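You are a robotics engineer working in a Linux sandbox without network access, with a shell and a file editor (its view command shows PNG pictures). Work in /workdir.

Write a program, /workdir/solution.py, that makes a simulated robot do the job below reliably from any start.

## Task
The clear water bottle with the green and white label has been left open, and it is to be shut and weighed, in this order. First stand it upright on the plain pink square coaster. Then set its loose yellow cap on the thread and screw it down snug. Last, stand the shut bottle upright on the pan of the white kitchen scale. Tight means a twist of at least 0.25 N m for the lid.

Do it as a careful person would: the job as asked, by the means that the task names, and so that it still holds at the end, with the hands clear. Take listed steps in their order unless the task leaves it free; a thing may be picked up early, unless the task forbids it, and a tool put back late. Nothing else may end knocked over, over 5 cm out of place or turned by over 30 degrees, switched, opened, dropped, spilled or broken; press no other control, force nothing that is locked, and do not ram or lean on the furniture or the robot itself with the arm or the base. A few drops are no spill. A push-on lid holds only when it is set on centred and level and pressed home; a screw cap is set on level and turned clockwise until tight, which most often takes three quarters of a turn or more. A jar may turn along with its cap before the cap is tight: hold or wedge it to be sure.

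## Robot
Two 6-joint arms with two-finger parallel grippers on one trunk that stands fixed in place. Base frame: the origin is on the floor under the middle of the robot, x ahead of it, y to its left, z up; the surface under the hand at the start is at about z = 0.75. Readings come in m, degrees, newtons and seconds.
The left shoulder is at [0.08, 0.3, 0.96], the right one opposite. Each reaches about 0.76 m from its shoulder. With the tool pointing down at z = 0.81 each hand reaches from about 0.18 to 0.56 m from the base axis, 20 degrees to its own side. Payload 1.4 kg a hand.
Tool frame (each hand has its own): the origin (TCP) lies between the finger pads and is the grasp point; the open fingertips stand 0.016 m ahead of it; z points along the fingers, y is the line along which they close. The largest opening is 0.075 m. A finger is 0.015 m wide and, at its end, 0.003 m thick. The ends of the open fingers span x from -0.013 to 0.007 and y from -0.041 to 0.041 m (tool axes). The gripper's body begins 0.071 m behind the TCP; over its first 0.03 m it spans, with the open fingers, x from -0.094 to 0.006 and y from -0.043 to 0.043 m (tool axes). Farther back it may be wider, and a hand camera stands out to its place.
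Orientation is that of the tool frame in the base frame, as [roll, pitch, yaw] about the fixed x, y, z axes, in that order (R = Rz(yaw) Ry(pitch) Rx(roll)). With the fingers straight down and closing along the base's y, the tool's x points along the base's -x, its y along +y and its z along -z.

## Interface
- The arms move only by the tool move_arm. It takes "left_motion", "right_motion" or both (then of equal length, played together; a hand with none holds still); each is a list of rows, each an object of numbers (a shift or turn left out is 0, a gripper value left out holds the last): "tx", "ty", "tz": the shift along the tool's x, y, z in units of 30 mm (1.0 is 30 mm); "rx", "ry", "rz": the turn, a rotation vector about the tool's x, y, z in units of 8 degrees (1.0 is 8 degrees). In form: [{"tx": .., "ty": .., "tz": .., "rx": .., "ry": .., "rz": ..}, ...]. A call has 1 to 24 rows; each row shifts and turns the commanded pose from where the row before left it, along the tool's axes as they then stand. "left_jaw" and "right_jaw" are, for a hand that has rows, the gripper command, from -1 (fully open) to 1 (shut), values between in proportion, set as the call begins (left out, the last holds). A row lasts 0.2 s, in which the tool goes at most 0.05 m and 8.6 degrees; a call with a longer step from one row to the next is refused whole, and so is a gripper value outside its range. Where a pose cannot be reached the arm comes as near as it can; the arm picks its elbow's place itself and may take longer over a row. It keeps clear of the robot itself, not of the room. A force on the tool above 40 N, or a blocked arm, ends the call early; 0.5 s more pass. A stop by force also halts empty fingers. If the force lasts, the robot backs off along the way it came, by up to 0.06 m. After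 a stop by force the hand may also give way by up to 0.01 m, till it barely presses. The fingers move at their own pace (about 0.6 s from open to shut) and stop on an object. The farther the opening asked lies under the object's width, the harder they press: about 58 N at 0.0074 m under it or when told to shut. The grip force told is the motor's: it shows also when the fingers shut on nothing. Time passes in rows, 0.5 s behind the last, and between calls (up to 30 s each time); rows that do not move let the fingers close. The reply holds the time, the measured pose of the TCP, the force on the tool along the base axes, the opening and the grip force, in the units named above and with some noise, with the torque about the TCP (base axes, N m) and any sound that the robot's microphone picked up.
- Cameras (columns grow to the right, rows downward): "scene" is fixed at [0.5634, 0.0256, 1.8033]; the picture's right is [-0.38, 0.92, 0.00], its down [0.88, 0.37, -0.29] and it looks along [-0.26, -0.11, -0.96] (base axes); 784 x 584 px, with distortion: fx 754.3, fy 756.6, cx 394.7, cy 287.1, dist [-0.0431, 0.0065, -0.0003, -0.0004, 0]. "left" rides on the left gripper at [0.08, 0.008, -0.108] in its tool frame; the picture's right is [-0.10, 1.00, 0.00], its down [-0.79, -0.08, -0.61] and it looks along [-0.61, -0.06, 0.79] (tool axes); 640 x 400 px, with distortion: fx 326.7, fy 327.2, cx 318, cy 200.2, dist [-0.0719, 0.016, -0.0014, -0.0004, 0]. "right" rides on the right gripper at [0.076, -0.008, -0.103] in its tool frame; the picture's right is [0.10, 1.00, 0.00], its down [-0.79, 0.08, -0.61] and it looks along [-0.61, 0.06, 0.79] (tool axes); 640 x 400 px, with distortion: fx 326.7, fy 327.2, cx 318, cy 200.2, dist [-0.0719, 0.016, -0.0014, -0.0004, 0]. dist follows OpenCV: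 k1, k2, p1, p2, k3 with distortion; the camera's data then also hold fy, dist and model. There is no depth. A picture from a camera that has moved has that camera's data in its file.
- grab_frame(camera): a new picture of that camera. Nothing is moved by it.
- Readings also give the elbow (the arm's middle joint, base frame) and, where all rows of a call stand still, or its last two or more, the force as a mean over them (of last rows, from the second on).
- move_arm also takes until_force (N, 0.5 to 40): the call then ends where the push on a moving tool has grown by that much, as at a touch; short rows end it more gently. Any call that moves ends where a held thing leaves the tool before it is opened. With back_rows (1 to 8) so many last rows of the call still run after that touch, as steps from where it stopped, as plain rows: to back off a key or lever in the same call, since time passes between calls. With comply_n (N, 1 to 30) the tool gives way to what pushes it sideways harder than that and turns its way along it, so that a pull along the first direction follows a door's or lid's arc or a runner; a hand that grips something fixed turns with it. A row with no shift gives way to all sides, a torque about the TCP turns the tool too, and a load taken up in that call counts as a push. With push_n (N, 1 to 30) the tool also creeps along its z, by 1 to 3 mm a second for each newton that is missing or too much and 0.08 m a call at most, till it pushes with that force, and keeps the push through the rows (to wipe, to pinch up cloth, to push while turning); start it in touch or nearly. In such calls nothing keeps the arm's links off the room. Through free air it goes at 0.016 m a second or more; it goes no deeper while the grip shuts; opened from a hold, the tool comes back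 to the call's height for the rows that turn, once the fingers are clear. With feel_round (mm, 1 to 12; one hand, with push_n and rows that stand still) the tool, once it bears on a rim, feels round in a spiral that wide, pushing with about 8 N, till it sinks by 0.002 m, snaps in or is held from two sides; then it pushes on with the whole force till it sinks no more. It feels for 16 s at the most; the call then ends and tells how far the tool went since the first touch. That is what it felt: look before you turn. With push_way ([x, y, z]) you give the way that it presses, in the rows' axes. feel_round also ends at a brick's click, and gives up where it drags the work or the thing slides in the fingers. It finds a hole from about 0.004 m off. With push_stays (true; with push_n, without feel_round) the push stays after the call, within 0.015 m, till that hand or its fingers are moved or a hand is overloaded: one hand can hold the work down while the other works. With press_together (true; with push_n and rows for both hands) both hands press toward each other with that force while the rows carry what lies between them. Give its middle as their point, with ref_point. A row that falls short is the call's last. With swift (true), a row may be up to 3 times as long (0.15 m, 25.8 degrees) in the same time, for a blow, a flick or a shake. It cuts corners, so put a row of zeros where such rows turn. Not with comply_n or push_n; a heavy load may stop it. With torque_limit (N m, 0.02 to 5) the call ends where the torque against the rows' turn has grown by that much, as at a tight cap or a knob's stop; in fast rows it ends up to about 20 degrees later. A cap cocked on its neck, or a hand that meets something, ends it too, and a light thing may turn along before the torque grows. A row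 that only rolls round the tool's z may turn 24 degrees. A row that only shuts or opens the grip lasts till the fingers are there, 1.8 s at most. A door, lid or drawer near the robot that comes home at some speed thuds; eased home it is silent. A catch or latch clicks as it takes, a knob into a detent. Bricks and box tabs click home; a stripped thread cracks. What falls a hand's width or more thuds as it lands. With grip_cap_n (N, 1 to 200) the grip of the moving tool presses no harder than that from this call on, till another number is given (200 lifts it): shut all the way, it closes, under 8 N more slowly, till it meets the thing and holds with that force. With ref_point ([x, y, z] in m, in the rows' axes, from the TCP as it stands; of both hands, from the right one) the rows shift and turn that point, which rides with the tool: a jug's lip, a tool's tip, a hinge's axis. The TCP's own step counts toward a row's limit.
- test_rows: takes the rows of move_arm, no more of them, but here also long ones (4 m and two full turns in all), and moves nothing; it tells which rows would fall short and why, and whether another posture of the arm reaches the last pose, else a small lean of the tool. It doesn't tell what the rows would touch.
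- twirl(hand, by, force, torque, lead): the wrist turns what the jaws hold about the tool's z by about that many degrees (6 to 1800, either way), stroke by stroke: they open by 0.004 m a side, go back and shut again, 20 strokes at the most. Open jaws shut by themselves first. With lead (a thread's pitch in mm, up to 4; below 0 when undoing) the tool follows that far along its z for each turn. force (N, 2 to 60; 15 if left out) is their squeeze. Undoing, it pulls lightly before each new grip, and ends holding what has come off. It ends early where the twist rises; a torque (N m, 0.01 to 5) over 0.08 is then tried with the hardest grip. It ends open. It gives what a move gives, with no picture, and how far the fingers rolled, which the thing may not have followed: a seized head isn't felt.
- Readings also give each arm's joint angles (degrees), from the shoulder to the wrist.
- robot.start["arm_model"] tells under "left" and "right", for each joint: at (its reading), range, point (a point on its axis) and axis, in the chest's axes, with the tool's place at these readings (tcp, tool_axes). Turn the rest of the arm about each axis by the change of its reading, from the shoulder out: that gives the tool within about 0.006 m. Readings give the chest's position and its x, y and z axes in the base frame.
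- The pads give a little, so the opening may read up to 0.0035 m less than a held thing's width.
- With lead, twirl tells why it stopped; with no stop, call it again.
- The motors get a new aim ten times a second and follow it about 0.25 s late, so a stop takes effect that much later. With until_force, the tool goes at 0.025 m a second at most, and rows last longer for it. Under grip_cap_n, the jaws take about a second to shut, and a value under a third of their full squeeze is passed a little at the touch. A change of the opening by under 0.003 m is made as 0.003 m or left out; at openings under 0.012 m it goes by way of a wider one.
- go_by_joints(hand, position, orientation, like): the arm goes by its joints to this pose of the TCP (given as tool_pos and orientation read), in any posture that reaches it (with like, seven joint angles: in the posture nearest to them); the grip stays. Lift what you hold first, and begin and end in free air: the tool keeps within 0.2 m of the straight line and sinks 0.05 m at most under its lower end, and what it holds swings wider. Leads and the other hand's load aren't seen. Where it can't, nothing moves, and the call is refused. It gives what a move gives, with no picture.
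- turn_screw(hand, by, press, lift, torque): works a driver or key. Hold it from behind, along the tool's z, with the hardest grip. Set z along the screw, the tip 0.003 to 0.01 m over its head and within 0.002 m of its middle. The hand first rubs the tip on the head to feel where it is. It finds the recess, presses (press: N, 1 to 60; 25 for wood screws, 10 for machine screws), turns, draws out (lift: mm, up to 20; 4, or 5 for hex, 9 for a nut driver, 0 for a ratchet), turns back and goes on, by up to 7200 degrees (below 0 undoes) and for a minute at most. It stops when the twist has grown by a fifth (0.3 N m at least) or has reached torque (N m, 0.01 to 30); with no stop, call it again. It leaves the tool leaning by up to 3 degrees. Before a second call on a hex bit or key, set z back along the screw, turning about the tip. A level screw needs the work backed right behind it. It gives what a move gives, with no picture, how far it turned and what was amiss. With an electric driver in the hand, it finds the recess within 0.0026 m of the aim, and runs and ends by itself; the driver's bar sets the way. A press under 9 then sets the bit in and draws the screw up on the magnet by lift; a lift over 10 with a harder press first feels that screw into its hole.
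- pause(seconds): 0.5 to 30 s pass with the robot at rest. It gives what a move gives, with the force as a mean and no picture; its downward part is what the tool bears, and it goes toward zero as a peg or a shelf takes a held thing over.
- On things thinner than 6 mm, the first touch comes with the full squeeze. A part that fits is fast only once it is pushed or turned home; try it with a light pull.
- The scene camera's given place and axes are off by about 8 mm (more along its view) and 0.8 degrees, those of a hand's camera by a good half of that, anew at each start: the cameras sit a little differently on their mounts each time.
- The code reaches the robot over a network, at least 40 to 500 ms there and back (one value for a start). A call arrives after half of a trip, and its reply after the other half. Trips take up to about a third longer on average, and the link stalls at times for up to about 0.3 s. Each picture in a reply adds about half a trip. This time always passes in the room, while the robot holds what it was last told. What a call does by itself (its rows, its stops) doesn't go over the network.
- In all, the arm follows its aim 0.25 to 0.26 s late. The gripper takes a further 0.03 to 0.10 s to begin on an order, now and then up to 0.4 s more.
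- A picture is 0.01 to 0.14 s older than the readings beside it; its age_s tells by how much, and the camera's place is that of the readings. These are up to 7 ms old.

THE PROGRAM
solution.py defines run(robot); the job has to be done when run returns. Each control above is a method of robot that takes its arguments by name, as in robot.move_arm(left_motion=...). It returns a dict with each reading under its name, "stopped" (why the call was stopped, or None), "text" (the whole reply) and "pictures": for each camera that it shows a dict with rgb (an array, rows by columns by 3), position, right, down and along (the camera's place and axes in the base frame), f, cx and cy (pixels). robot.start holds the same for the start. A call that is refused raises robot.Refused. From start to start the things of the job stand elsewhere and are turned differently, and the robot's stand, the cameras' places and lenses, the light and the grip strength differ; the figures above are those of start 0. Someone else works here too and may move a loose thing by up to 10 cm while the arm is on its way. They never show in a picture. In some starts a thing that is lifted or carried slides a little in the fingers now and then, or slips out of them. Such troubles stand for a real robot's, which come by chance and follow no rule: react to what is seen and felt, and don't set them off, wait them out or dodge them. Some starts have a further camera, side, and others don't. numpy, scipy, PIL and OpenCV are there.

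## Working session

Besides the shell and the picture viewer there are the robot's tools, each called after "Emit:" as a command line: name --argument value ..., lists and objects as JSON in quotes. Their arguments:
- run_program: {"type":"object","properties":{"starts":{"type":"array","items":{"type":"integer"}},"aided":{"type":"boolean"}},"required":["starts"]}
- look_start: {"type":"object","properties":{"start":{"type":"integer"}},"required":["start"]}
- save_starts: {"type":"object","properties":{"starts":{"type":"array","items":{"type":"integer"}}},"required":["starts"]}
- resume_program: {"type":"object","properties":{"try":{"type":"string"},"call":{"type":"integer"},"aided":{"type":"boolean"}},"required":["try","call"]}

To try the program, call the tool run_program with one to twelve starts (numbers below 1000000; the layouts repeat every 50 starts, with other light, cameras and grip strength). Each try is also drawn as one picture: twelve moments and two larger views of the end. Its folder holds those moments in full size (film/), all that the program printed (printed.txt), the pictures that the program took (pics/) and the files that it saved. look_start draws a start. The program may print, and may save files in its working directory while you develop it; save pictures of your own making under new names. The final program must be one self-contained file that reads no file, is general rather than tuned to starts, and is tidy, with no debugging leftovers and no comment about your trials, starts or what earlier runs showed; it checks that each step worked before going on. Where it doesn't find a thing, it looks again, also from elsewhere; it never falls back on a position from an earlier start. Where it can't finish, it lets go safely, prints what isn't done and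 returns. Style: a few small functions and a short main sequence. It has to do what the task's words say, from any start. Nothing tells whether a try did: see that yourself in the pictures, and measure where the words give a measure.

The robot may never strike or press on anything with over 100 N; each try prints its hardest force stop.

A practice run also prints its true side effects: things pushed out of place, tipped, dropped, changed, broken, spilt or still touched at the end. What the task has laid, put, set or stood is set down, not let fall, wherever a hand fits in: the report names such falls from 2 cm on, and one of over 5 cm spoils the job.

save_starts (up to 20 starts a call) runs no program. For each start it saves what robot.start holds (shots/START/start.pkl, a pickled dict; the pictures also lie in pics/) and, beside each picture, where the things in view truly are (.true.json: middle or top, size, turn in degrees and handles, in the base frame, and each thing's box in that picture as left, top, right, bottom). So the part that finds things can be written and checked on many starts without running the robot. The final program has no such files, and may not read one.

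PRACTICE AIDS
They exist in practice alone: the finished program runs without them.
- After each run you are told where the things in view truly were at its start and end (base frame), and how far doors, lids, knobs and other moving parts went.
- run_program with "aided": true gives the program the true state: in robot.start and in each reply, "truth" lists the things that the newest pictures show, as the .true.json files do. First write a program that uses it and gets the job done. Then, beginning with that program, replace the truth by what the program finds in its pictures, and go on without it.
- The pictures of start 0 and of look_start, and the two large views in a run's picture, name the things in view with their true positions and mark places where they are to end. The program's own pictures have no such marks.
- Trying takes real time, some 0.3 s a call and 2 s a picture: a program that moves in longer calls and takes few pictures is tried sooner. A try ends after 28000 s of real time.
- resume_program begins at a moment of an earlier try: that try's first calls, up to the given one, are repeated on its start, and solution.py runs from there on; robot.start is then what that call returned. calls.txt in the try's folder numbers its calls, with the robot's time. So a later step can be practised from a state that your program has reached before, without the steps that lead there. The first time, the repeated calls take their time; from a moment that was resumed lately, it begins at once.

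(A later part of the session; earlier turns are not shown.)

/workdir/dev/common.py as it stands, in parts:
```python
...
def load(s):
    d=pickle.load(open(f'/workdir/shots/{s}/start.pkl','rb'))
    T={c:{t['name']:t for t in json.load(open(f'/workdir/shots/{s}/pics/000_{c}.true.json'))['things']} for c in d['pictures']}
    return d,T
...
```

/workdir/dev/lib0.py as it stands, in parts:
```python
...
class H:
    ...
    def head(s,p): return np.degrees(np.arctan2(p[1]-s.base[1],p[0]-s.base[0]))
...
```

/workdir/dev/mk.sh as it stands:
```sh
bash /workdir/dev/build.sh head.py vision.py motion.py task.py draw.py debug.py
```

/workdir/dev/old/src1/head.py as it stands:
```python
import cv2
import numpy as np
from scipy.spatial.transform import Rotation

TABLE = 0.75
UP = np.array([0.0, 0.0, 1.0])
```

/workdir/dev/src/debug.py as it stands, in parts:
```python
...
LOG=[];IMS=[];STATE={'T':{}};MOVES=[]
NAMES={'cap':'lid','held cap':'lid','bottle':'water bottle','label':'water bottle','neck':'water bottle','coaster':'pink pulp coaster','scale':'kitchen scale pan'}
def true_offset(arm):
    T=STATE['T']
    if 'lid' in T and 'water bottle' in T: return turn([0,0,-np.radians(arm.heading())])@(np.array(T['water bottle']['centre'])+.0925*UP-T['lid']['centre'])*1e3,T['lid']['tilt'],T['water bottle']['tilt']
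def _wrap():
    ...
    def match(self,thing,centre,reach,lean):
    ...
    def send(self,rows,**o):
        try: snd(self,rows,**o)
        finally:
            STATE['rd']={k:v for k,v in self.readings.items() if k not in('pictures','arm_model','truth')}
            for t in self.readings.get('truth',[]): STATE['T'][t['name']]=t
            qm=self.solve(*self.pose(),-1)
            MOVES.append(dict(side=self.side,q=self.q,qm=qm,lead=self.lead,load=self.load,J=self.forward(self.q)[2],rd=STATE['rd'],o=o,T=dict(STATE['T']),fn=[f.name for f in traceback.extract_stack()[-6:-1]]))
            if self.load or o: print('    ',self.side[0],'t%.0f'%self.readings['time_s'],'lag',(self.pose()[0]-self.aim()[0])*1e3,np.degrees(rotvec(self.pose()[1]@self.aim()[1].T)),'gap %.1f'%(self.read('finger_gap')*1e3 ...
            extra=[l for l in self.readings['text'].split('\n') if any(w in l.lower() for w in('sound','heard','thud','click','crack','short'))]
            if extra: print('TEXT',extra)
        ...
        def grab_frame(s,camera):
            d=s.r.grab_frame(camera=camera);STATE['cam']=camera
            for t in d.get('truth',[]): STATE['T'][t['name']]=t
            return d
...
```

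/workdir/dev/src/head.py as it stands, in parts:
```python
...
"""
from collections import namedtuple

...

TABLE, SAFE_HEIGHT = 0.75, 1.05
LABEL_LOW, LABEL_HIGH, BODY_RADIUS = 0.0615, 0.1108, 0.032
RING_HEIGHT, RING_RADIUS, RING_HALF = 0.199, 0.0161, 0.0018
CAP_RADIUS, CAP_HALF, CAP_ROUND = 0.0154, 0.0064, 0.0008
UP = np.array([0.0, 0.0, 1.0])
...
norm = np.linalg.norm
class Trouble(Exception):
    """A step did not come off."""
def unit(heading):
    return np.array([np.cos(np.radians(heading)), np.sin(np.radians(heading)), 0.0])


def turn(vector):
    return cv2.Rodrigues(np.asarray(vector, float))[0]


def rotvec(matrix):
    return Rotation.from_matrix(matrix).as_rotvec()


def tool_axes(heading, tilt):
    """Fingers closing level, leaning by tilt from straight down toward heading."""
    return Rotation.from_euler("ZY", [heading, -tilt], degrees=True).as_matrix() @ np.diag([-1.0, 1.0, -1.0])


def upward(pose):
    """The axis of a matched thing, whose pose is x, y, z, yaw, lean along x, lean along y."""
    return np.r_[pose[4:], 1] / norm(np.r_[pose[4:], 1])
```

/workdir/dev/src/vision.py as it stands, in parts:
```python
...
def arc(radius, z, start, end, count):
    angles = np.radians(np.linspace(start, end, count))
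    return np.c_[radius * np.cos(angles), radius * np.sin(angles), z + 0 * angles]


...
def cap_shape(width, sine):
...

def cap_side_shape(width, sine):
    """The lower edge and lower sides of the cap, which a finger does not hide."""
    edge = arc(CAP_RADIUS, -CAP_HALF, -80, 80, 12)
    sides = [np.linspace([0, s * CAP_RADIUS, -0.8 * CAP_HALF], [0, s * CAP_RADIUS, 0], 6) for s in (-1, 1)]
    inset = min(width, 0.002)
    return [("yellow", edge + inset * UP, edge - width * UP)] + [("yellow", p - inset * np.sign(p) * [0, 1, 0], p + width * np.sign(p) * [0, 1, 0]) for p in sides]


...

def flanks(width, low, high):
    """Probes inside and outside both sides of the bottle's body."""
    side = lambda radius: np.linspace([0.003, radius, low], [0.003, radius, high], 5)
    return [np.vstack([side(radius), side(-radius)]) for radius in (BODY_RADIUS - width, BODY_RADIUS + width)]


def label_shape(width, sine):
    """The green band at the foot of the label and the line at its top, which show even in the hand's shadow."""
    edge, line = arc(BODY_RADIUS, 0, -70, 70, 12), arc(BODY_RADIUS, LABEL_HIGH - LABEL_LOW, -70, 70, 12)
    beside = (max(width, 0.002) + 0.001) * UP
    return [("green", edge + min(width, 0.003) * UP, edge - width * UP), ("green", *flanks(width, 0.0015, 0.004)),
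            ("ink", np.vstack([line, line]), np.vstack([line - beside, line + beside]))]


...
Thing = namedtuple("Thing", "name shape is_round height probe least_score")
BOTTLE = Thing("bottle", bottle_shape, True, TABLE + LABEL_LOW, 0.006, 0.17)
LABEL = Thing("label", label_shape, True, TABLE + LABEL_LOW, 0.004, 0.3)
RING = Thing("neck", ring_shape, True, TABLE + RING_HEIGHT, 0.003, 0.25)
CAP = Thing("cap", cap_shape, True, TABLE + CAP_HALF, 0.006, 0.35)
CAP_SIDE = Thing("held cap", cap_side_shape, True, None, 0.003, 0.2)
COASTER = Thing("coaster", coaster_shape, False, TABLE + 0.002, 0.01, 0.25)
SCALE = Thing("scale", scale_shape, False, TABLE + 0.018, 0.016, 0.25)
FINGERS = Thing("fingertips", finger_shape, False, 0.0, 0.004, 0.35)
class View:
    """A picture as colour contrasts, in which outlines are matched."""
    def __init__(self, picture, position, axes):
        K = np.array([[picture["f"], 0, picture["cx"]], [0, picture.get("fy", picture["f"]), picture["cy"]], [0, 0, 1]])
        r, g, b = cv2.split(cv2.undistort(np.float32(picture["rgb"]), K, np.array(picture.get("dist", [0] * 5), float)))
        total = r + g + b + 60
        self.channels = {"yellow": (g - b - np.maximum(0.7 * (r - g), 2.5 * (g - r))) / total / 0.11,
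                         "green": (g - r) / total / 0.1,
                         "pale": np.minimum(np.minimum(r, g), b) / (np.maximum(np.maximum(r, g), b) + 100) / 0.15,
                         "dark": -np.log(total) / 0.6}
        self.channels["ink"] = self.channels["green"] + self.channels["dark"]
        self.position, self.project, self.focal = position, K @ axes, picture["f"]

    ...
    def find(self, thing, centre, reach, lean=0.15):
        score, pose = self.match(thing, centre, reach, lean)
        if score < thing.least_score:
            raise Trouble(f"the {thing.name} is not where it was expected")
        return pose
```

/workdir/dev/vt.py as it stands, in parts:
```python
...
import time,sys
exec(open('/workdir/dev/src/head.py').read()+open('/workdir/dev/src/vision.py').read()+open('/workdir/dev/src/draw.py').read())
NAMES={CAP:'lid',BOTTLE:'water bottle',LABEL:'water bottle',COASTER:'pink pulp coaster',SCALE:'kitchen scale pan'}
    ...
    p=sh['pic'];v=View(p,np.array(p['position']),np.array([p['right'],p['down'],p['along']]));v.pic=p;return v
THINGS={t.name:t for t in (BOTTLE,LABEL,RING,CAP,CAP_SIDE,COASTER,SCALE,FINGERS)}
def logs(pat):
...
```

```bash
cd /workdir/dev; cp -r src old/src2
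cat > src/motion.py <<'EOF'


def camera_axes(picture):
    return np.array([picture["right"], picture["down"], picture["along"]])


class Arm:
    """One arm with its gripper and camera. Its joint angles are the motors' plus offsets learnt from pictures."""

    JOINTS = [0, 1, 3, 4, 5, 6]
    STIFFNESS = np.array([80, 80, 80, 12.5, 11, 11])
    FRICTION = np.radians([0.25, 0.6, 0.55, 0.5, 0.4, 0.25])
    DOUBT = np.radians([0.3, 0.8, 0.6, 1.5, 1.5, 2.5])
    SPARE = np.radians([5, 5, 15, 5, 6, 5])
    RUN_UP = np.radians([1.2, -2, -1.5, 1.5, 2, 2])

    def __init__(self, robot, side, readings):
        self.robot, self.side, self.readings = robot, side, readings
        self.inward = 1 if side == "right" else -1
        model, chest = robot.start["arm_model"][side], np.array(robot.start["chest position"])
        self.q = self.zero = np.radians(model["at"])[self.JOINTS]
        self.limits = np.radians(model["range"])[self.JOINTS].T
        self.points = np.array(model["point"])[self.JOINTS] + chest
        self.axes = np.array([axis / norm(axis) for axis in np.array(model["axis"])[self.JOINTS]])
        self.tool = np.array(model["tcp"]) + chest, Rotation.from_matrix(np.array(model["tool_axes"]).T).as_matrix()
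        self.offsets, self.lead, self.load = np.zeros(6), np.zeros(6), 0.0
        self.sent = p, R = self.reading()
        picture = robot.start["pictures"][side]
        self.mount = (picture["position"] - p) @ R, camera_axes(picture) @ R
        self.lens = self.mount[0]

    def forward(self, q):
        """Position, axes and Jacobian of the tool."""
        R, shift, points, axes = np.eye(3), np.zeros(3), [], []
        for axis, point, angle in zip(self.axes, self.points, q - self.zero):
            points.append(R @ point + shift)
            axes.append(R @ axis)
            step = turn(axis * angle)
            R, shift = R @ step, shift + R @ (point - step @ point)
        p = R @ self.tool[0] + shift
        return p, R @ self.tool[1], np.hstack([np.cross(axes, p - points), axes]).T

    def solve(self, p, R, margin=0.0):
        """Joint angles for a pose, or None where it is out of reach."""
        q, weight = self.q, np.array([1, 1, 1, 0.2, 0.2, 0.2])
        for _ in range(30):
            at, axes, J = self.forward(q)
            error, J = weight * np.r_[p - at, rotvec(R @ axes.T)], weight[:, None] * J
            if norm(error) < 5e-5:
                room = np.minimum(q - self.offsets - self.limits[0], self.limits[1] - q + self.offsets)
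                return q if all(room > margin * self.SPARE) else None
            step = np.linalg.solve(J.T @ J + 1e-4 * np.eye(6), J.T @ error)
            q = q + step * min(1, 0.4 / np.abs(step).max())
            q[2] = max(q[2], 0.05)
        return None

    def reaches(self, p, R, margin=1.0):
        return self.solve(p, R, margin) is not None

    def read(self, name):
        return np.array(self.readings[f"{self.side}_{name}"])

    def reading(self):
        return self.read("tool_pos"), Rotation.from_euler("xyz", self.read("orientation"), degrees=True).as_matrix()

    def corrected(self, p, R):
        (p1, R1, _), (p0, R0, _) = self.forward(self.q), self.forward(self.q - self.offsets)
        return p + p1 - p0, R1 @ R0.T @ R

    def pose(self):
        return self.corrected(*self.reading())

    def aim(self):
        return self.forward(self.q)[:2]

    def heading(self):
        return np.degrees(np.arctan2(*self.aim()[1][:2, 1] * [-1, 1]))

    def heading_to(self, point):
        return np.degrees(np.arctan2(*(point - self.points[0])[1::-1]))

    def line(self, p, R, speed):
        """Joint angles along an eased straight line, or along a joint move where the line leaves the reach."""
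        p0, R0 = self.aim()
        spin = rotvec(R @ R0.T)
        count = int(max(norm(p - p0), 0.3 * norm(spin)) / speed / 0.2) + 2
        shares = 0.5 - 0.5 * np.cos(np.pi * np.arange(1, count + 1) / count)
        path = [self.solve(p0 + share * (p - p0), turn(share * spin) @ R0) for share in shares]
        if path[-1] is None:
            raise Trouble(f"the {self.side} hand does not reach {p.round(2)}")
        if any(q is None for q in path):
            return [self.q + share * (path[-1] - self.q) for share in shares]
        return path

    def rows_to(self, q):
        """Rows that bring the joints to q, leading them by their friction and by their sag under the load."""
        self.lead = np.clip(self.lead + 4 * (q - self.q), -self.FRICTION, self.FRICTION)
        self.q = q
        p, R, _ = self.forward(q - self.offsets + self.lead + self.load * self.forward(q)[2][2] / self.STIFFNESS)
        shift, spin = (p - self.sent[0]) @ self.sent[1], rotvec(self.sent[1].T @ R)
        self.sent = p, R
        parts = int(max(norm(shift) / 0.048, np.degrees(norm(spin)) / 8.4)) + 1
        steps = [np.r_[turn(-spin * i / parts) @ shift / 0.03, np.degrees(spin) / 8] / parts for i in range(parts)]
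        return [dict(zip(("tx", "ty", "tz", "rx", "ry", "rz"), step.tolist())) for step in steps]

    def send(self, rows, **options):
        self.readings.update(self.robot.move_arm(**{f"{self.side}_motion": rows}, **options))
        if self.readings["stopped"] or "short by" in self.readings["text"]:
            self.q = np.radians(self.read("joint angles"))[self.JOINTS] + self.offsets
            self.sent, self.lead = self.reading(), np.zeros(6)
            raise Trouble(f"the {self.side} arm was stopped: {self.readings['stopped'] or 'it fell short'}")

    def play(self, path):
        rows = [row for q in path for row in self.rows_to(q)]
        for first_row in range(0, len(rows), 24):
            self.send(rows[first_row:first_row + 24])

    def move(self, p, R=None, speed=0.12):
        self.play(self.line(p, self.aim()[1] if R is None else R, speed))

    def nudge(self, shift):
        """A fine shift, by way of a rise and a new descent, so that friction holds each joint back alike every time."""
        p, R = self.aim()
        q = self.line(p + shift, R, 1.0)[-1]
        self.play([q + share * self.RUN_UP for share in (0.5, 1, 1, 0.9, 0.65, 0.35, 0.1, 0)])

    def swing(self, pivot, angle):
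        """Turn the hand about the upright through the pivot."""
        p, R = self.aim()
        spins = [turn(np.radians(part) * UP) for part in np.linspace(0, angle, int(abs(angle) / 6) + 2)[1:]]
        path = [self.solve(pivot + spin @ (p - pivot), spin @ R) for spin in spins]
        self.play([q for q in path if q is not None] or [self.q])

    def overhead(self, p, heading):
        """A pose clear of all that stands on the table, over p or drawn back from it."""
        poses = ((np.r_[p[:2], SAFE_HEIGHT] - back * unit(self.heading_to(p)), tool_axes(heading, tilt))
                 for back in np.arange(0, 0.3, 0.015) for tilt in (35, 48, 25))
        return first((pose for pose in poses if self.reaches(*pose)), "the air over the table")

    def travel(self, p, heading, tilt, speed=0.25):
        if self.aim()[0][2] < SAFE_HEIGHT - 0.04:
            self.move(*self.overhead(self.aim()[0], self.heading()), speed)
        if p[2] < SAFE_HEIGHT - 0.04:
            self.move(*self.overhead(p, heading), speed)
        self.move(p, tool_axes(heading, tilt), speed)

    def park(self):
        """Go out of the way, and give the pose anew so that the robot's command is the one kept here."""
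        self.travel(np.array([0.26, -0.5 * self.inward, 1.04]), -10 * self.inward, 27)
        self.sent = p, R = self.forward(self.q - self.offsets)[:2]
        angles = Rotation.from_matrix(R).as_euler("xyz", degrees=True)
        self.readings.update(self.robot.go_by_joints(hand=self.side, position=p.tolist(), orientation=angles.tolist()))

    def grip(self, gap, force=25):
        """Set the opening, and tell the one reached."""
        self.send([{"tx": 0.0}] * (2 if gap else 7), grip_cap_n=force, **{f"{self.side}_jaw": 1 - 2 * gap / OPEN})
        return self.read("finger_gap")

    def picture(self):
        return self.robot.grab_frame(camera=self.side)["pictures"][self.side]

    def look(self):
        picture = self.picture()
        R = camera_axes(picture).T @ self.mount[1]
        p, R = self.corrected(picture["position"] - R @ self.mount[0], R)
        return View(picture, p + R @ self.lens, self.mount[1] @ R.T)

    def sight(self, thing, guess, reach):
        """Where a thing is. Its height is known and it stands level, so what it shows otherwise is the joints' error."""
        view = self.look()
        pose = view.find(thing, guess, [reach, reach, 0.04], 0.14)
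        p, _, J = self.forward(self.q)
        shifts = J[:3] + np.cross(J[3:].T, pose[:3] - p).T
        along = (pose[:3] - view.position) * [1, 1, 0] / norm((pose[:3] - view.position)[:2])
        effects = np.array([shifts[2] / 0.003, along @ J[3:] / 0.01]) * self.DOUBT
        errors = np.array([(guess[2] - pose[2]) / 0.003, along @ np.cross(upward(pose), UP) / 0.01])
        change = self.DOUBT * (effects.T @ np.linalg.solve(effects @ effects.T + np.eye(2), errors))
        self.offsets, self.q = self.offsets + change, self.q + change
        return np.r_[(pose[:3] + shifts @ change)[:2], guess[2]]

    def find_lens(self):
        """The camera's true place on the hand follows from where it shows the open fingertips."""
        score, pose = View(self.picture(), *self.mount).match(FINGERS, np.zeros(3), 0.018, 0.0)
        self.lens = self.mount[0] - pose[:3]
EOF
python3 - <<'EOF'
s=open('src/head.py').read()
s=s.replace("TABLE, SAFE_HEIGHT = 0.75, 1.05","TABLE, SAFE_HEIGHT, OPEN = 0.75, 1.05, 0.075")
s+='''

def first(choices, what):
    for choice in choices:
        return choice
    raise Trouble(f"no posture reaches {what}")


def fanned(step, widest):
    """0, step, -step, 2 step, ..."""
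    return np.array(sorted(range(widest, -widest - 1, -step), key=abs))
'''
open('src/head.py','w').write(s)
s=open('src/vision.py').read()
a=s.index('def cap_side_shape');b=s.index('def flanks')
s=s[:a]+'''def cap_top_shape(width, sine):
    """The cap without its lower edge, which merges with the ring once it is on the bottle."""
    return cap_shape(width, sine)[1:]


def cap_skirt_shape(width, sine):
    """The lower edge and lower sides of the cap, which a finger before it does not hide."""
    edge, inset = arc(CAP_RADIUS, -CAP_HALF, -80, 80, 12), min(width, 0.002)
    side = lambda radius: np.linspace([0, radius, -0.8 * CAP_HALF], [0, radius, 0], 6)
    sides = [("yellow", side(s * (CAP_RADIUS - inset)), side(s * (CAP_RADIUS + width))) for s in (-1, 1)]
    return sides + [("yellow", edge + inset * UP, edge - width * UP)]


def ring_shape(width, sine):
    """The yellow ring under the neck: the lower edge of its near side, and its two ends."""
    band = arc(RING_RADIUS, 0, -75, 75, 11)
    ends = np.vstack([arc(RING_RADIUS, 0, -105, -75, 3), arc(RING_RADIUS, 0, 75, 105, 3)])
    wide, inset = np.sign(ends) * [0, 1, 0], min(width, 0.0015)
    return [("yellow", band - (RING_HALF - inset) * UP, band - (RING_HALF + width) * UP), ("yellow", ends - inset * wide, ends + width * wide)]


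'''+s[b:]
s=s.replace('CAP_SIDE = Thing("held cap", cap_side_shape, True, None, 0.003, 0.2)','CAP_TOP = Thing("cap on the bottle", cap_top_shape, True, None, 0.004, 0.3)\nCAP_SKIRT = Thing("cap in the hand", cap_skirt_shape, True, None, 0.003, 0.2)')
s=s.replace('self.channels["green"] + self.channels["dark"]','self.channels["green"] + 0.5 * self.channels["dark"]')
s=s.replace('return [("green", edge + min(width, 0.003) * UP, edge - width * UP), ("green", *flanks','return [("ink", edge + min(width, 0.003) * UP, edge - width * UP), ("green", *flanks')
s+='''
    def on_level(self, pose, height):
        """Where the line of sight to a thing meets the height at which it is known to be."""
        ray = pose[:3] - self.position
        return self.position + ray * (height - self.position[2]) / ray[2]
'''
open('src/vision.py','w').write(s)
s=open('src/debug.py').read()
s=s.replace("'held cap':'lid'","'cap on the bottle':'lid','cap in the hand':'lid'").replace("qm=self.solve(*self.pose(),-1)","qm=None")
s=s.replace("if self.load or o: print","if self.load or o or MOVES[-1]['fn'][-2]=='swing': print")
open('src/debug.py','w').write(s)
s=open('vt.py').read().replace('CAP_SIDE','CAP_TOP,CAP_SKIRT');open('vt.py','w').write(s)
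EOF
cat > src/task.py <<'EOF'


SIDE_TILT, BOTTLE_WEIGHT, CARRY_HEIGHT = 76, 4.9, 0.038
LABEL_TO_GRIP, LABEL_TO_RING = 0.043 * UP, (RING_HEIGHT - LABEL_LOW) * UP
CAP_HOVER, CAP_SEATED, TIGHT = 0.025, 0.014, 0.45


class Job:
    """The two arms, and where the bottle (the middle of its label's foot) was last seen."""

    def __init__(self, robot):
        readings = dict(robot.start)
        self.robot, self.left, self.right = robot, Arm(robot, "left", readings), Arm(robot, "right", readings)
        self.bottle, self.floor, self.cap_place = None, TABLE, None


# Looking for things

def fixed_views(robot):
    for name in sorted(set(robot.start["pictures"]) - {"left", "right"}):
        picture = robot.grab_frame(camera=name)["pictures"][name]
        yield View(picture, np.array(picture["position"]), camera_axes(picture)), 0.0


def hand_views(arm):
    for heading in arm.inward * np.array([30, 52, 8]):
        arm.travel(np.r_[arm.points[0][:2], 1.06] + 0.26 * unit(heading), heading, 33)
        yield arm.look(), 0.04
    arm.park()


def survey(job, thing):
    """Roughly where a thing is, looking from one place after another till it is beyond doubt."""
    if thing is BOTTLE:
        views, middle, reach, sure = chain(hand_views(job.right), hand_views(job.left)), [0.55, -0.05], [0.3, 0.35], 0.3
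    else:
        views, middle, reach, sure = chain(fixed_views(job.robot), hand_views(job.left), hand_views(job.right)), [0.46, 0], [0.25, 0.48], 0.5
    best, place = thing.least_score, None
    for view, doubt in views:
        score, pose = view.match(thing, np.r_[middle, thing.height], np.r_[reach, doubt], 3 * doubt)
        if score > best:
            best, place = score, np.r_[pose[:2], thing.height]
        if best > sure:
            break
    if place is None:
        raise Trouble(f"the {thing.name} is nowhere to be seen")
    return place


def find_bottle(job):
    if job.bottle is None:
        job.bottle = survey(job, BOTTLE) + (job.floor - TABLE) * UP


def stand_off(arm, point, height, backs, headings, tilts):
    """The first posture in reach that faces a point from some way back."""
    spots = ((np.r_[point[:2], height] - back * unit(heading), heading, tilt) for back in backs for heading in headings for tilt in tilts)
    return first((spot for spot in spots if arm.reaches(spot[0], tool_axes(*spot[1:]))), "a place to look from")


def overlook(arm, place):
    """Put the camera where it has the place, and a bottle on it, in view."""
    arm.travel(*stand_off(arm, place, 1.03, np.arange(0.18, 0.5, 0.03), arm.heading_to(place) + arm.inward * fanned(15, 60), (15, 22, 29)))


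# The bottle

def side_heading(arm, point):
    """A heading from which the hand can come at the bottle, take it and lift it; None if there is none."""
    point = np.r_[point[:2], BOTTLE.height] + LABEL_TO_GRIP
    for margin in (1.0, 0.3):
        for heading in arm.heading_to(point) + arm.inward * fanned(5, 70):
            if all(arm.reaches(point + shift, tool_axes(heading, SIDE_TILT), margin) for shift in (0.05 * UP, -0.06 * unit(heading))):
                return heading
    return None


def face_bottle(arm, bottle):
    """Stand off from the bottle with all of it in view, and tell where it is."""
    headings = side_heading(arm, bottle) + arm.inward * fanned(10, 30)
    p, heading, tilt = stand_off(arm, bottle, bottle[2] + 0.125, np.arange(0.12, 0.25, 0.02), headings, (50,))
    if norm(arm.aim()[0] - p) > 0.05:
        arm.travel(p, heading, tilt)
    return arm.sight(BOTTLE, bottle, 0.11)


def grasp_bottle(arm, bottle):
    bottle = face_bottle(arm, bottle)
    heading = side_heading(arm, bottle)
    R = tool_axes(heading, SIDE_TILT)
    arm.move(bottle + LABEL_TO_GRIP - 0.06 * unit(heading), R)
    bottle = arm.sight(BOTTLE, bottle, 0.03)
    for back in (0.03, 0.0):
        arm.move(bottle + LABEL_TO_GRIP - back * unit(heading), R, 0.06)
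        bottle = arm.look().find(LABEL, bottle, [0.012, 0.012, 0.005], 0.02)[:3]
    if not 0.055 < arm.grip(0.0) < 0.068:
        raise Trouble("the fingers missed the bottle")


def label_in_hand(arm):
    return arm.look().find(LABEL, arm.pose()[0] - LABEL_TO_GRIP - 0.01 * UP, [0.015, 0.015, 0.025], 0.1)[:3]


def carry(arm, place):
    """Take the held bottle to just over a place, in stages, making up for any slide in the fingers."""
    arm.load = BOTTLE_WEIGHT
    height = BOTTLE.height + CARRY_HEIGHT
    arm.move(arm.aim()[0] + (height - label_in_hand(arm)[2]) * UP, speed=0.04)
    start = arm.aim()[0]
    path = arm.line(np.r_[place[:2], start[2]], tool_axes(side_heading(arm, place), SIDE_TILT), 0.05)
    for stage in np.array_split(path, len(path) // 12 + 1):
        p, R, _ = arm.forward(stage[-1])
        arm.move(np.r_[p[:2], arm.pose()[0][2] + height - label_in_hand(arm)[2]], R, 0.06)


def set_down(arm, drop):
    """Lower the bottle, then stop bearing its weight till the hand sinks no more."""
    arm.move(arm.aim()[0] - drop * UP, speed=0.025)
    arm.load = 0.0
    for _ in range(5):
        p = arm.pose()[0]
        arm.move(p)
        if p[2] - arm.pose()[0][2] < 0.004:
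            return


def back_off(arm):
    away = -unit(arm.heading())
    arm.grip(OPEN)
    arm.move(arm.pose()[0] + 0.06 * away, speed=0.05)
    arm.move(arm.aim()[0] + 0.06 * UP + 0.04 * away, tool_axes(arm.heading(), 55))


def miss(arm, bottle, target):
    """From the standing bottle to the middle of the target, as one picture shows the two."""
    overlook(arm, bottle)
    view = arm.look()
    seen = view.on_level(view.find(BOTTLE, bottle, [0.04, 0.04, 0.015], 0.06), bottle[2])
    middle = view.on_level(view.find(target, np.r_[seen[:2], target.height], [0.12, 0.12, 0.015], 0.05), target.height)
    return (middle - seen) * [1, 1, 0]


def stand_on(job, target, tolerance):
    place = survey(job, target)
    find_bottle(job)
    pairs = (job.right, job.left), (job.left, job.right)
    holder, watcher = first((pair for pair in pairs if None not in (side_heading(pair[0], job.bottle), side_heading(pair[0], place))), "the bottle")
    watcher.park()
    overlook(holder, place)
    place = holder.sight(target, place, 0.12)
    for _ in range(3):
        grasp_bottle(holder, job.bottle)
        carry(holder, place)
        overlook(watcher, place)
        seen = watcher.sight(target, place, 0.13)
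        watcher.park()
        if norm(seen - place) > 0.035:
            carry(holder, seen)
        label = label_in_hand(holder)
        set_down(holder, label[2] - LABEL_LOW - target.height + 0.002)
        job.floor, job.bottle = target.height, np.r_[label[:2], target.height + LABEL_LOW]
        back_off(holder)
        error = miss(holder, job.bottle, target)
        print("MISS", error * 1e3, true_miss(target))
        if norm(error) < tolerance:
            return holder.park()
        place = np.r_[job.bottle[:2], target.height] + error
    raise Trouble(f"the bottle is not in the middle of the {target.name}")


# The cap

def hand_at_cap(cap, heading, tilt, depth=0.004):
    """The pose in which the lowest corners of the fingertips lie this deep under the cap's middle."""
    R = tool_axes(heading, tilt)
    return cap - 0.002 * unit(heading) - depth * UP - R @ [0.007, 0, 0.016], R


def plan_stroke(arm, neck, limit):
    """The first heading, the tilt and the angle of the longest clockwise stroke in reach that begins under the limit."""
    plans = []
    for tilt in (30, 35, 40, 45, 50):
        headings = [heading for heading in arm.heading_to(neck) + np.arange(-45, 46, 5) if heading < limit
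                    and all(arm.reaches(*hand_at_cap(neck + rise * UP, heading, tilt), 0.7) for rise in (0.01, 0.05))]
        if headings:
            plans.append((min(np.ptp(headings), 60), -tilt, max(headings)))
    angle, tilt, heading = first(sorted(plans, reverse=True), "the neck")
    return heading, -tilt, angle


def pick_cap(arm, cap, bottle, tilt):
    def clearance(heading):
        return min(norm((cap + along * unit(heading) - bottle)[:2]) for along in np.linspace(-0.25, 0.04, 15))

    headings = [h for h in arm.heading_to(cap) + fanned(10, 60) if arm.reaches(*hand_at_cap(cap, h, tilt))]
    heading = first(sorted(headings, key=lambda h: -min(clearance(h), 0.1)), "the cap")
    arm.travel(cap + 0.11 * UP - 0.04 * unit(heading), heading, 25)
    seen = arm.look().find(CAP, cap, [0.12, 0.12, 0.025], 0.05)[:3]
    if norm((seen - cap)[:2]) > 0.045:
        raise Trouble("the cap has been moved")
    arm.grip(0.058)
    for rise in (0.025, 0.008):
        arm.move(*hand_at_cap(seen + rise * UP, heading, tilt), 0.06)
        seen = arm.look().find(CAP, seen, 0.02, 0.05)[:3]
    arm.move(arm.aim()[0] + hand_at_cap(seen, heading, tilt)[0] - arm.pose()[0], speed=0.02)
    if not 0.026 < arm.grip(0.0) < 0.035:
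        raise Trouble("the fingers missed the cap")
    place = arm.aim()[0], heading, tilt
    arm.move(place[0] + 0.03 * UP, speed=0.04)
    return place


def cap_to_ring(arm, watcher, bottle, neck):
    """From the held cap to the ring on the neck. Each of the two cameras tells the part across its line of sight."""
    view, side = arm.look(), watcher.look()
    p, R = arm.pose()
    cap = view.find(CAP, p + R @ [0.002, 0, 0.013], 0.01, 0.05)[:3]
    ring = view.find(RING, neck, [0.015, 0.015, 0.008], 0.03)[:3]
    body = side.find(BOTTLE, bottle, 0.015, 0.04)
    height = cap[2] - ring[2]
    over = body[:3] + (LABEL_TO_RING[2] + height) * upward(body)
    skirt = side.find(CAP_SKIRT, over + (cap - ring) * [1, 1, 0], [0.008, 0.008, 0.005], 0.0)[:3]
    ways = np.cross(UP, [cap - view.position, skirt - side.position])
    offset = np.r_[np.linalg.solve(ways[:, :2], [ways[0] @ (ring - cap), ways[1] @ (over - skirt)]), -height]
    M = turn([0, 0, -np.radians(arm.heading())])
    print("OFFSET left", M @ (ring - cap) * 1e3, "both", M @ offset * 1e3, "true", true_offset(arm))
    return offset


def seat_cap(arm, watcher, bottle, neck, heading, tilt):
    arm.travel(hand_at_cap(neck + (CAP_HOVER + 0.012) * UP, heading, tilt)[0], heading, tilt, 0.12)
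    for _ in range(12):
        error = cap_to_ring(arm, watcher, bottle, neck) + CAP_HOVER * UP
        if norm(error[:2]) < 0.0011 and abs(error[2]) < 0.0025:
            drop = (CAP_HOVER - error[2] - CAP_SEATED + 0.002) * UP
            arm.move(arm.aim()[0] - drop, speed=0.012)
            if -cap_to_ring(arm, watcher, bottle, neck)[2] < CAP_SEATED + 0.003:
                return
            error = drop
        arm.nudge(error)
    raise Trouble("the cap does not go onto the neck")


def take_hold(arm, heading, tilt, force):
    """Centre the open fingers on the cap that sits on the bottle, shut them, and tell where the cap is."""
    for _ in range(6):
        p, R = arm.pose()
        cap = arm.look().find(CAP_TOP, p + R @ [0.002, 0, 0.013] - 0.005 * UP, 0.02, 0.02)[:3]
        error = hand_at_cap(cap, heading, tilt, 0.003)[0] - p
        print("REGRIP", error * 1e3)
        if norm(error[:2]) < 0.0025 and abs(error[2]) < 0.0016:
            break
        arm.nudge(error)
    if not 0.026 < arm.grip(0.0, force) < 0.035:
        raise Trouble("the fingers missed the cap on the bottle")
    return cap + arm.aim()[0] - p


def screw_down(arm, heading, tilt, angle):
    """Turn the cap clockwise, stroke by stroke, till the twist on the hand shows that it is tight."""
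    steps = int(angle / 10)
    for turned in np.arange(0, 900, angle):
        cap = take_hold(arm, heading, tilt, 25 if turned < 450 else 35)
        for _ in range(steps):
            arm.swing(cap, -angle / steps)
            if arm.read("torque")[2] > TIGHT:
                return
        arm.grip(0.055)
        arm.swing(cap, angle)
    raise Trouble("the cap does not come tight")


def shut_bottle(job):
    holder, turner = job.right, job.left
    find_bottle(job)
    holder.park()
    heading, tilt, angle = plan_stroke(turner, job.bottle + LABEL_TO_RING, side_heading(holder, job.bottle) - 50)
    print("PLAN", side_heading(holder, job.bottle), heading, tilt, angle)
    turner.travel(*stand_off(turner, job.bottle, 1.06 - 0.003 * tilt, (0.1, 0.08, 0.13), heading + fanned(10, 40), (tilt,)))
    neck = turner.sight(BOTTLE, job.bottle, 0.1) + LABEL_TO_RING
    capped = turner.look().match(CAP_TOP, neck + CAP_SEATED * UP, [0.008, 0.008, 0.004], 0.03)[0] > CAP_TOP.least_score
    turner.park()
    if capped:
        turner.grip(0.055)
        turner.travel(hand_at_cap(neck + CAP_HOVER * UP, heading, tilt)[0], heading, tilt)
    else:
        cap = survey(job, CAP)
        job.bottle = face_bottle(holder, job.bottle)
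        job.cap_place = pick_cap(turner, cap, job.bottle, tilt)
        seat_cap(turner, holder, job.bottle, neck, heading, tilt)
        job.cap_place = None
        turner.grip(0.055)
    grasp_bottle(holder, job.bottle)
    screw_down(turner, heading, tilt, angle)
    turner.grip(OPEN)
    turner.park()
    back_off(holder)
    holder.park()


def let_go(job):
    """Put down what the hands hold, draw them back, and forget where the bottle was."""
    job.bottle = None
    for arm in (job.left, job.right):
        if job.cap_place and arm is job.left and arm.read("finger_gap") > 0.02:
            arm.travel(job.cap_place[0] + 0.02 * UP, *job.cap_place[1:], 0.12)
            arm.move(job.cap_place[0], speed=0.02)
        job.cap_place = None
        if arm.load:
            set_down(arm, 0.02)
        if arm.aim()[1][2, 2] > -0.45:
            back_off(arm)
        arm.grip(OPEN)
        arm.park()


def run(robot):
    job = Job(robot)
    steps = [("stand the bottle on the coaster", lambda: stand_on(job, COASTER, 0.012)),
             ("screw the cap on", lambda: shut_bottle(job)),
             ("stand the bottle on the scale", lambda: stand_on(job, SCALE, 0.025))]
    for arm in (job.left, job.right):
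        arm.find_lens()
        arm.park()
    for _ in range(RETRIES):
        try:
            while steps:
                steps[0][1]()
                steps.pop(0)
            return
        except Trouble as trouble:
            print(f"Trouble: {trouble}")
            let_go(job)
    print("Not done:", ", ".join(name for name, _ in steps))
EOF
sed -i 's/^from collections import namedtuple/from collections import namedtuple\nfrom itertools import chain/' src/head.py
cat >> src/debug.py <<'EOF'
RETRIES=2
def true_miss(target):
    T=STATE['T'];t=T.get(NAMES[target.name])
    if t and 'water bottle' in T: return (np.array(t.get('centre') or t['top'])-T['water bottle']['centre'])[:2]*1e3
EOF
bash mk.sh
```

```text
(no output)
```

```bash
cd /workdir; ls; ls dev dev/src; wc -l dev/src/*; cat dev/src/head.py; cat dev/src/vision.py
```

```text
__pycache__
dev
pics
runs
shots
solution.py
start0
summ.py
dev:
build.sh
common.py
data.py
e1.py
e10.py
e11.py
e12.py
e13.py
e14.py
e15.py
e16.py
e17.py
e18.py
e19.py
e2.py
e20.py
e21.py
e22.py
e23.py
e3.py
e4.py
e5.py
e6.py
e7.py
e8.py
e9.py
kin.py
last.sh
lib0.py
lib1.py
lib2.py
mk.sh
mont.py
obs.pkl
old
p1.py
p2.py
p3.py
p4.py
p5.py
p6.py
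p7.py
p8.py
show.py
src
state.pkl
state2.pkl
state3.pkl
vt.py

dev/src:
debug.py
draw.py
exp1.py
exp2.py
gather.py
head.py
motion.py
task.py
vision.py
   54 dev/src/debug.py
   19 dev/src/draw.py
   25 dev/src/exp1.py
   15 dev/src/exp2.py
   42 dev/src/gather.py
   56 dev/src/head.py
  184 dev/src/motion.py
  334 dev/src/task.py
  183 dev/src/vision.py
  912 total
"""Stand the bottle on the coaster, screw its cap on, and stand it on the scale.

The arms are soft and their readings are some degrees off, so every fine move is steered by
the hand cameras, which match the outlines of the things and measure them against each other.
"""
from collections import namedtuple
from itertools import chain

import cv2
import numpy as np
from scipy.spatial.transform import Rotation

TABLE, SAFE_HEIGHT, OPEN = 0.75, 1.05, 0.075
LABEL_LOW, LABEL_HIGH, BODY_RADIUS = 0.0615, 0.1108, 0.032
RING_HEIGHT, RING_RADIUS, RING_HALF = 0.199, 0.0161, 0.0018
CAP_RADIUS, CAP_HALF, CAP_ROUND = 0.0154, 0.0064, 0.0008
UP = np.array([0.0, 0.0, 1.0])
RANDOM = np.random.default_rng(0)
norm = np.linalg.norm


class Trouble(Exception):
    """A step did not come off."""


def unit(heading):
    return np.array([np.cos(np.radians(heading)), np.sin(np.radians(heading)), 0.0])


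def turn(vector):
    return cv2.Rodrigues(np.asarray(vector, float))[0]


def rotvec(matrix):
    return Rotation.from_matrix(matrix).as_rotvec()


def tool_axes(heading, tilt):
    """Fingers closing level, leaning by tilt from straight down toward heading."""
    return Rotation.from_euler("ZY", [heading, -tilt], degrees=True).as_matrix() @ np.diag([-1.0, 1.0, -1.0])


def upward(pose):
    """The axis of a matched thing, whose pose is x, y, z, yaw, lean along x, lean along y."""
    return np.r_[pose[4:], 1] / norm(np.r_[pose[4:], 1])


def first(choices, what):
    for choice in choices:
        return choice
    raise Trouble(f"no posture reaches {what}")


def fanned(step, widest):
    """0, step, -step, 2 step, ..."""
    return np.array(sorted(range(widest, -widest - 1, -step), key=abs))


# Outlines: each shape lists groups of (colour channel, probes inside an edge, probes outside it).

def arc(radius, z, start, end, count):
    angles = np.radians(np.linspace(start, end, count))
    return np.c_[radius * np.cos(angles), radius * np.sin(angles), z + 0 * angles]


def across(points, sine):
    """Outward directions at points of a level circle, square to a view that looks down by that sine."""
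    normals = points[:, :1] * [sine, 0, -np.sqrt(1 - sine ** 2)] + points * [0, abs(sine), 0]
    return normals / norm(normals, axis=1)[:, None]


def cap_shape(width, sine):
    low = -np.sign(sine) * CAP_HALF
    near, far = arc(CAP_RADIUS, low, -80, 80, 12), arc(CAP_RADIUS - CAP_ROUND, -low, 100, 260, 12)
    flip = [1, 1, 1] if sine > 0 else [-1, 1, -1]
    edges = [(points, across(points, sine) * flip) for points in (near, far)]
    edges += [(np.linspace([0, s * CAP_RADIUS, -0.8 * CAP_HALF], [0, s * CAP_RADIUS, 0.6 * CAP_HALF], 6), np.array([0, s, 0])) for s in (-1, 1)]
    return [("yellow", points - width * out, points + width * out) for points, out in edges]


def cap_top_shape(width, sine):
    """The cap without its lower edge, which merges with the ring once it is on the bottle."""
    return cap_shape(width, sine)[1:]


def cap_skirt_shape(width, sine):
    """The lower edge and lower sides of the cap, which a finger before it does not hide."""
    edge, inset = arc(CAP_RADIUS, -CAP_HALF, -80, 80, 12), min(width, 0.002)
    side = lambda radius: np.linspace([0, radius, -0.8 * CAP_HALF], [0, radius, 0], 6)
    sides = [("yellow", side(s * (CAP_RADIUS - inset)), side(s * (CAP_RADIUS + width))) for s in (-1, 1)]
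    return sides + [("yellow", edge + inset * UP, edge - width * UP)]


def ring_shape(width, sine):
    """The yellow ring under the neck: the lower edge of its near side, and its two ends."""
    band = arc(RING_RADIUS, 0, -75, 75, 11)
    ends = np.vstack([arc(RING_RADIUS, 0, -105, -75, 3), arc(RING_RADIUS, 0, 75, 105, 3)])
    wide, inset = np.sign(ends) * [0, 1, 0], min(width, 0.0015)
    return [("yellow", band - (RING_HALF - inset) * UP, band - (RING_HALF + width) * UP), ("yellow", ends - inset * wide, ends + width * wide)]


def flanks(width, low, high):
    """Probes inside and outside both sides of the bottle's body."""
    side = lambda radius: np.linspace([0.003, radius, low], [0.003, radius, high], 5)
    return [np.vstack([side(radius), side(-radius)]) for radius in (BODY_RADIUS - width, BODY_RADIUS + width)]


def label_shape(width, sine):
    """The green band at the foot of the label and the line at its top, which show even in the hand's shadow."""
    edge, line = arc(BODY_RADIUS, 0, -70, 70, 12), arc(BODY_RADIUS, LABEL_HIGH - LABEL_LOW, -70, 70, 12)
    beside = (max(width, 0.002) + 0.001) * UP
    return [("ink", edge + min(width, 0.003) * UP, edge - width * UP), ("green", *flanks(width, 0.0015, 0.004)),
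            ("ink", np.vstack([line, line]), np.vstack([line - beside, line + beside]))]


def bottle_shape(width, sine):
    """The label with its white sides and the ring under the neck, about the label's foot."""
    rise = (RING_HEIGHT - LABEL_LOW) * UP
    ring = [(channel, inner + rise, outer + rise) for channel, inner, outer in ring_shape(width, sine)]
    return label_shape(width, sine) + [("pale", *flanks(width, 0.025, 0.044))] + ring


def box_edges(half_x, half_y, corner, width):
    along = np.linspace(-1, 1, 7)[:, None]
    edges = [(s * half_x * np.eye(3)[0] + along * [0, half_y - corner, 0], s * np.eye(3)[0]) for s in (-1, 1)]
    edges += [(s * half_y * np.eye(3)[1] + along * [half_x - corner, 0, 0], s * np.eye(3)[1]) for s in (-1, 1)]
    return [("pale", points - width * out, points + width * out) for points, out in edges]


def coaster_shape(width, sine):
    return box_edges(0.045, 0.045, 0.008, width)


def scale_shape(width, sine):
    """The outline of the white top and the dark button at the display's end, about the middle of the pan."""
    button, pan = np.array([-0.086, -0.055, 0]), np.array([0.018, 0, 0])
    groups = box_edges(0.11, 0.085, 0.025, width) + [("dark", button + arc(0.006, 0, 0, 315, 8), button + arc(0.016, 0, 0, 315, 8))]
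    return [(channel, inner - pan, outer - pan) for channel, inner, outer in groups]


def finger_shape(width, sine):
    """Inner and outer edge of each open fingertip, in the tool's axes."""
    groups = []
    for s in (-1, 1):
        inner = np.linspace([0.002, s * 0.0378, 0.016], [-0.009, s * 0.0378, 0.016], 8)
        outer = np.linspace([0.007, s * 0.0412, 0.01], [0.007, s * 0.0441, -0.007], 8)
        out = np.array([0, s * width, 0])
        groups += [("dark", inner + out, inner - out), ("dark", outer - out, outer + out)]
    return groups


Thing = namedtuple("Thing", "name shape is_round height probe least_score")
BOTTLE = Thing("bottle", bottle_shape, True, TABLE + LABEL_LOW, 0.006, 0.17)
LABEL = Thing("label", label_shape, True, TABLE + LABEL_LOW, 0.004, 0.3)
RING = Thing("neck", ring_shape, True, TABLE + RING_HEIGHT, 0.003, 0.25)
CAP = Thing("cap", cap_shape, True, TABLE + CAP_HALF, 0.006, 0.35)
CAP_TOP = Thing("cap on the bottle", cap_top_shape, True, None, 0.004, 0.3)
CAP_SKIRT = Thing("cap in the hand", cap_skirt_shape, True, None, 0.003, 0.2)
COASTER = Thing("coaster", coaster_shape, False, TABLE + 0.002, 0.01, 0.25)
SCALE = Thing("scale", scale_shape, False, TABLE + 0.018, 0.016, 0.25)
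FINGERS = Thing("fingertips", finger_shape, False, 0.0, 0.004, 0.35)


class View:
    """A picture as colour contrasts, in which outlines are matched."""

    def __init__(self, picture, position, axes):
        K = np.array([[picture["f"], 0, picture["cx"]], [0, picture.get("fy", picture["f"]), picture["cy"]], [0, 0, 1]])
        r, g, b = cv2.split(cv2.undistort(np.float32(picture["rgb"]), K, np.array(picture.get("dist", [0] * 5), float)))
        total = r + g + b + 60
        self.channels = {"yellow": (g - b - np.maximum(0.7 * (r - g), 2.5 * (g - r))) / total / 0.11,
                         "green": (g - r) / total / 0.1,
                         "pale": np.minimum(np.minimum(r, g), b) / (np.maximum(np.maximum(r, g), b) + 100) / 0.15,
                         "dark": -np.log(total) / 0.6}
        self.channels["ink"] = self.channels["green"] + 0.5 * self.channels["dark"]
        self.position, self.project, self.focal = position, K @ axes, picture["f"]

    def blurred(self, channel, blur):
        if (channel, blur) not in self.channels:
            self.channels[channel, blur] = cv2.GaussianBlur(self.channels[channel], (0, 0), blur)
        return self.channels[channel, blur]

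    def score(self, thing, poses, width):
        """How well the outline fits at each pose; round things are turned to face the camera."""
        rays = poses[:, :3] - self.position
        yaw = np.arctan2(-rays[:, 1], -rays[:, 0]) if thing.is_round else poses[:, 3]
        up = np.c_[poses[:, 4:], np.ones(len(poses))]
        up /= norm(up, axis=1)[:, None]
        side = np.cross(up, np.c_[np.cos(yaw), np.sin(yaw), 0 * yaw])
        side /= norm(side, axis=1)[:, None]
        frames = np.float32(self.project @ np.stack([np.cross(side, up), side, up, rays], axis=2))
        middle = rays.mean(axis=0)
        blur = round(max(0.8, 0.45 * width * self.focal / norm(middle)) * 3) / 3
        marks = []
        for channel, inner, outer in thing.shape(width, -middle[2] / norm(middle)):
            points = np.float32(np.c_[np.vstack([inner, outer]), np.ones(2 * len(inner))])
            u, v, depth = (frames.reshape(-1, 4) @ points.T).reshape(len(poses), 3, -1).transpose(1, 0, 2)
            depth = np.maximum(depth, 1e-3)
            values = cv2.remap(self.blurred(channel, blur), u / depth, v / depth, cv2.INTER_LINEAR, borderValue=np.nan)
            contrast = np.nan_to_num(np.subtract(*np.hsplit(values, 2)))
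            marks.append((contrast / (0.6 + np.abs(contrast))).mean(axis=1))
        return 0.6 * np.mean(marks, axis=0) + 0.4 * np.min(marks, axis=0)

    def refine(self, thing, pose, spread, bounds):
        """Cross-entropy search around a pose, with ever finer probes."""
        finest = 2 * norm(pose[:3] - self.position) / self.focal
        poses = pose + spread * RANDOM.normal(size=(400, 6))
        for width in np.r_[np.geomspace(max(0.8 * thing.probe, finest), finest, 10), [finest] * 10]:
            poses = np.clip(poses, *bounds)
            best = poses[np.argsort(-self.score(thing, poses, width))[:50]]
            pose = best.mean(axis=0)
            poses = pose + RANDOM.normal(size=(400, 50)) @ (best - pose) / 5.5
        return self.score(thing, pose[None], finest)[0], pose

    def match(self, thing, centre, reach, lean):
        """Score and pose of the best fit within reach of the centre and leaning by no more than lean."""
        reach = np.r_[reach * np.ones(3), np.pi * (thing in (COASTER, SCALE)), lean, lean]
        centre = np.r_[centre, 0, 0, 0]
        poses = centre + RANDOM.uniform(-1, 1, (60000, 6)) * reach * [1, 1, 1, 1, 0.3, 0.3]
        scores = np.concatenate([self.score(thing, part, thing.probe) for part in np.split(poses, 6)])
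        spread = np.minimum(reach / 3, [thing.probe] * 3 + [0.15, 1, 1])
        reach[3] *= 2
        found = []
        for _ in range(4):
            pose = poses[scores.argmax()]
            scores[norm(poses[:, :3] - pose[:3], axis=1) < reach[0] / 8] = -1
            found.append(self.refine(thing, pose, spread, (centre - reach, centre + reach)))
        return max(found, key=lambda fit: fit[0])

    def find(self, thing, centre, reach, lean=0.15):
        score, pose = self.match(thing, centre, reach, lean)
        if score < thing.least_score:
            raise Trouble(f"the {thing.name} is not where it was expected")
        return pose

    def on_level(self, pose, height):
        """Where the line of sight to a thing meets the height at which it is known to be."""
        ray = pose[:3] - self.position
        return self.position + ray * (height - self.position[2]) / ray[2]
```

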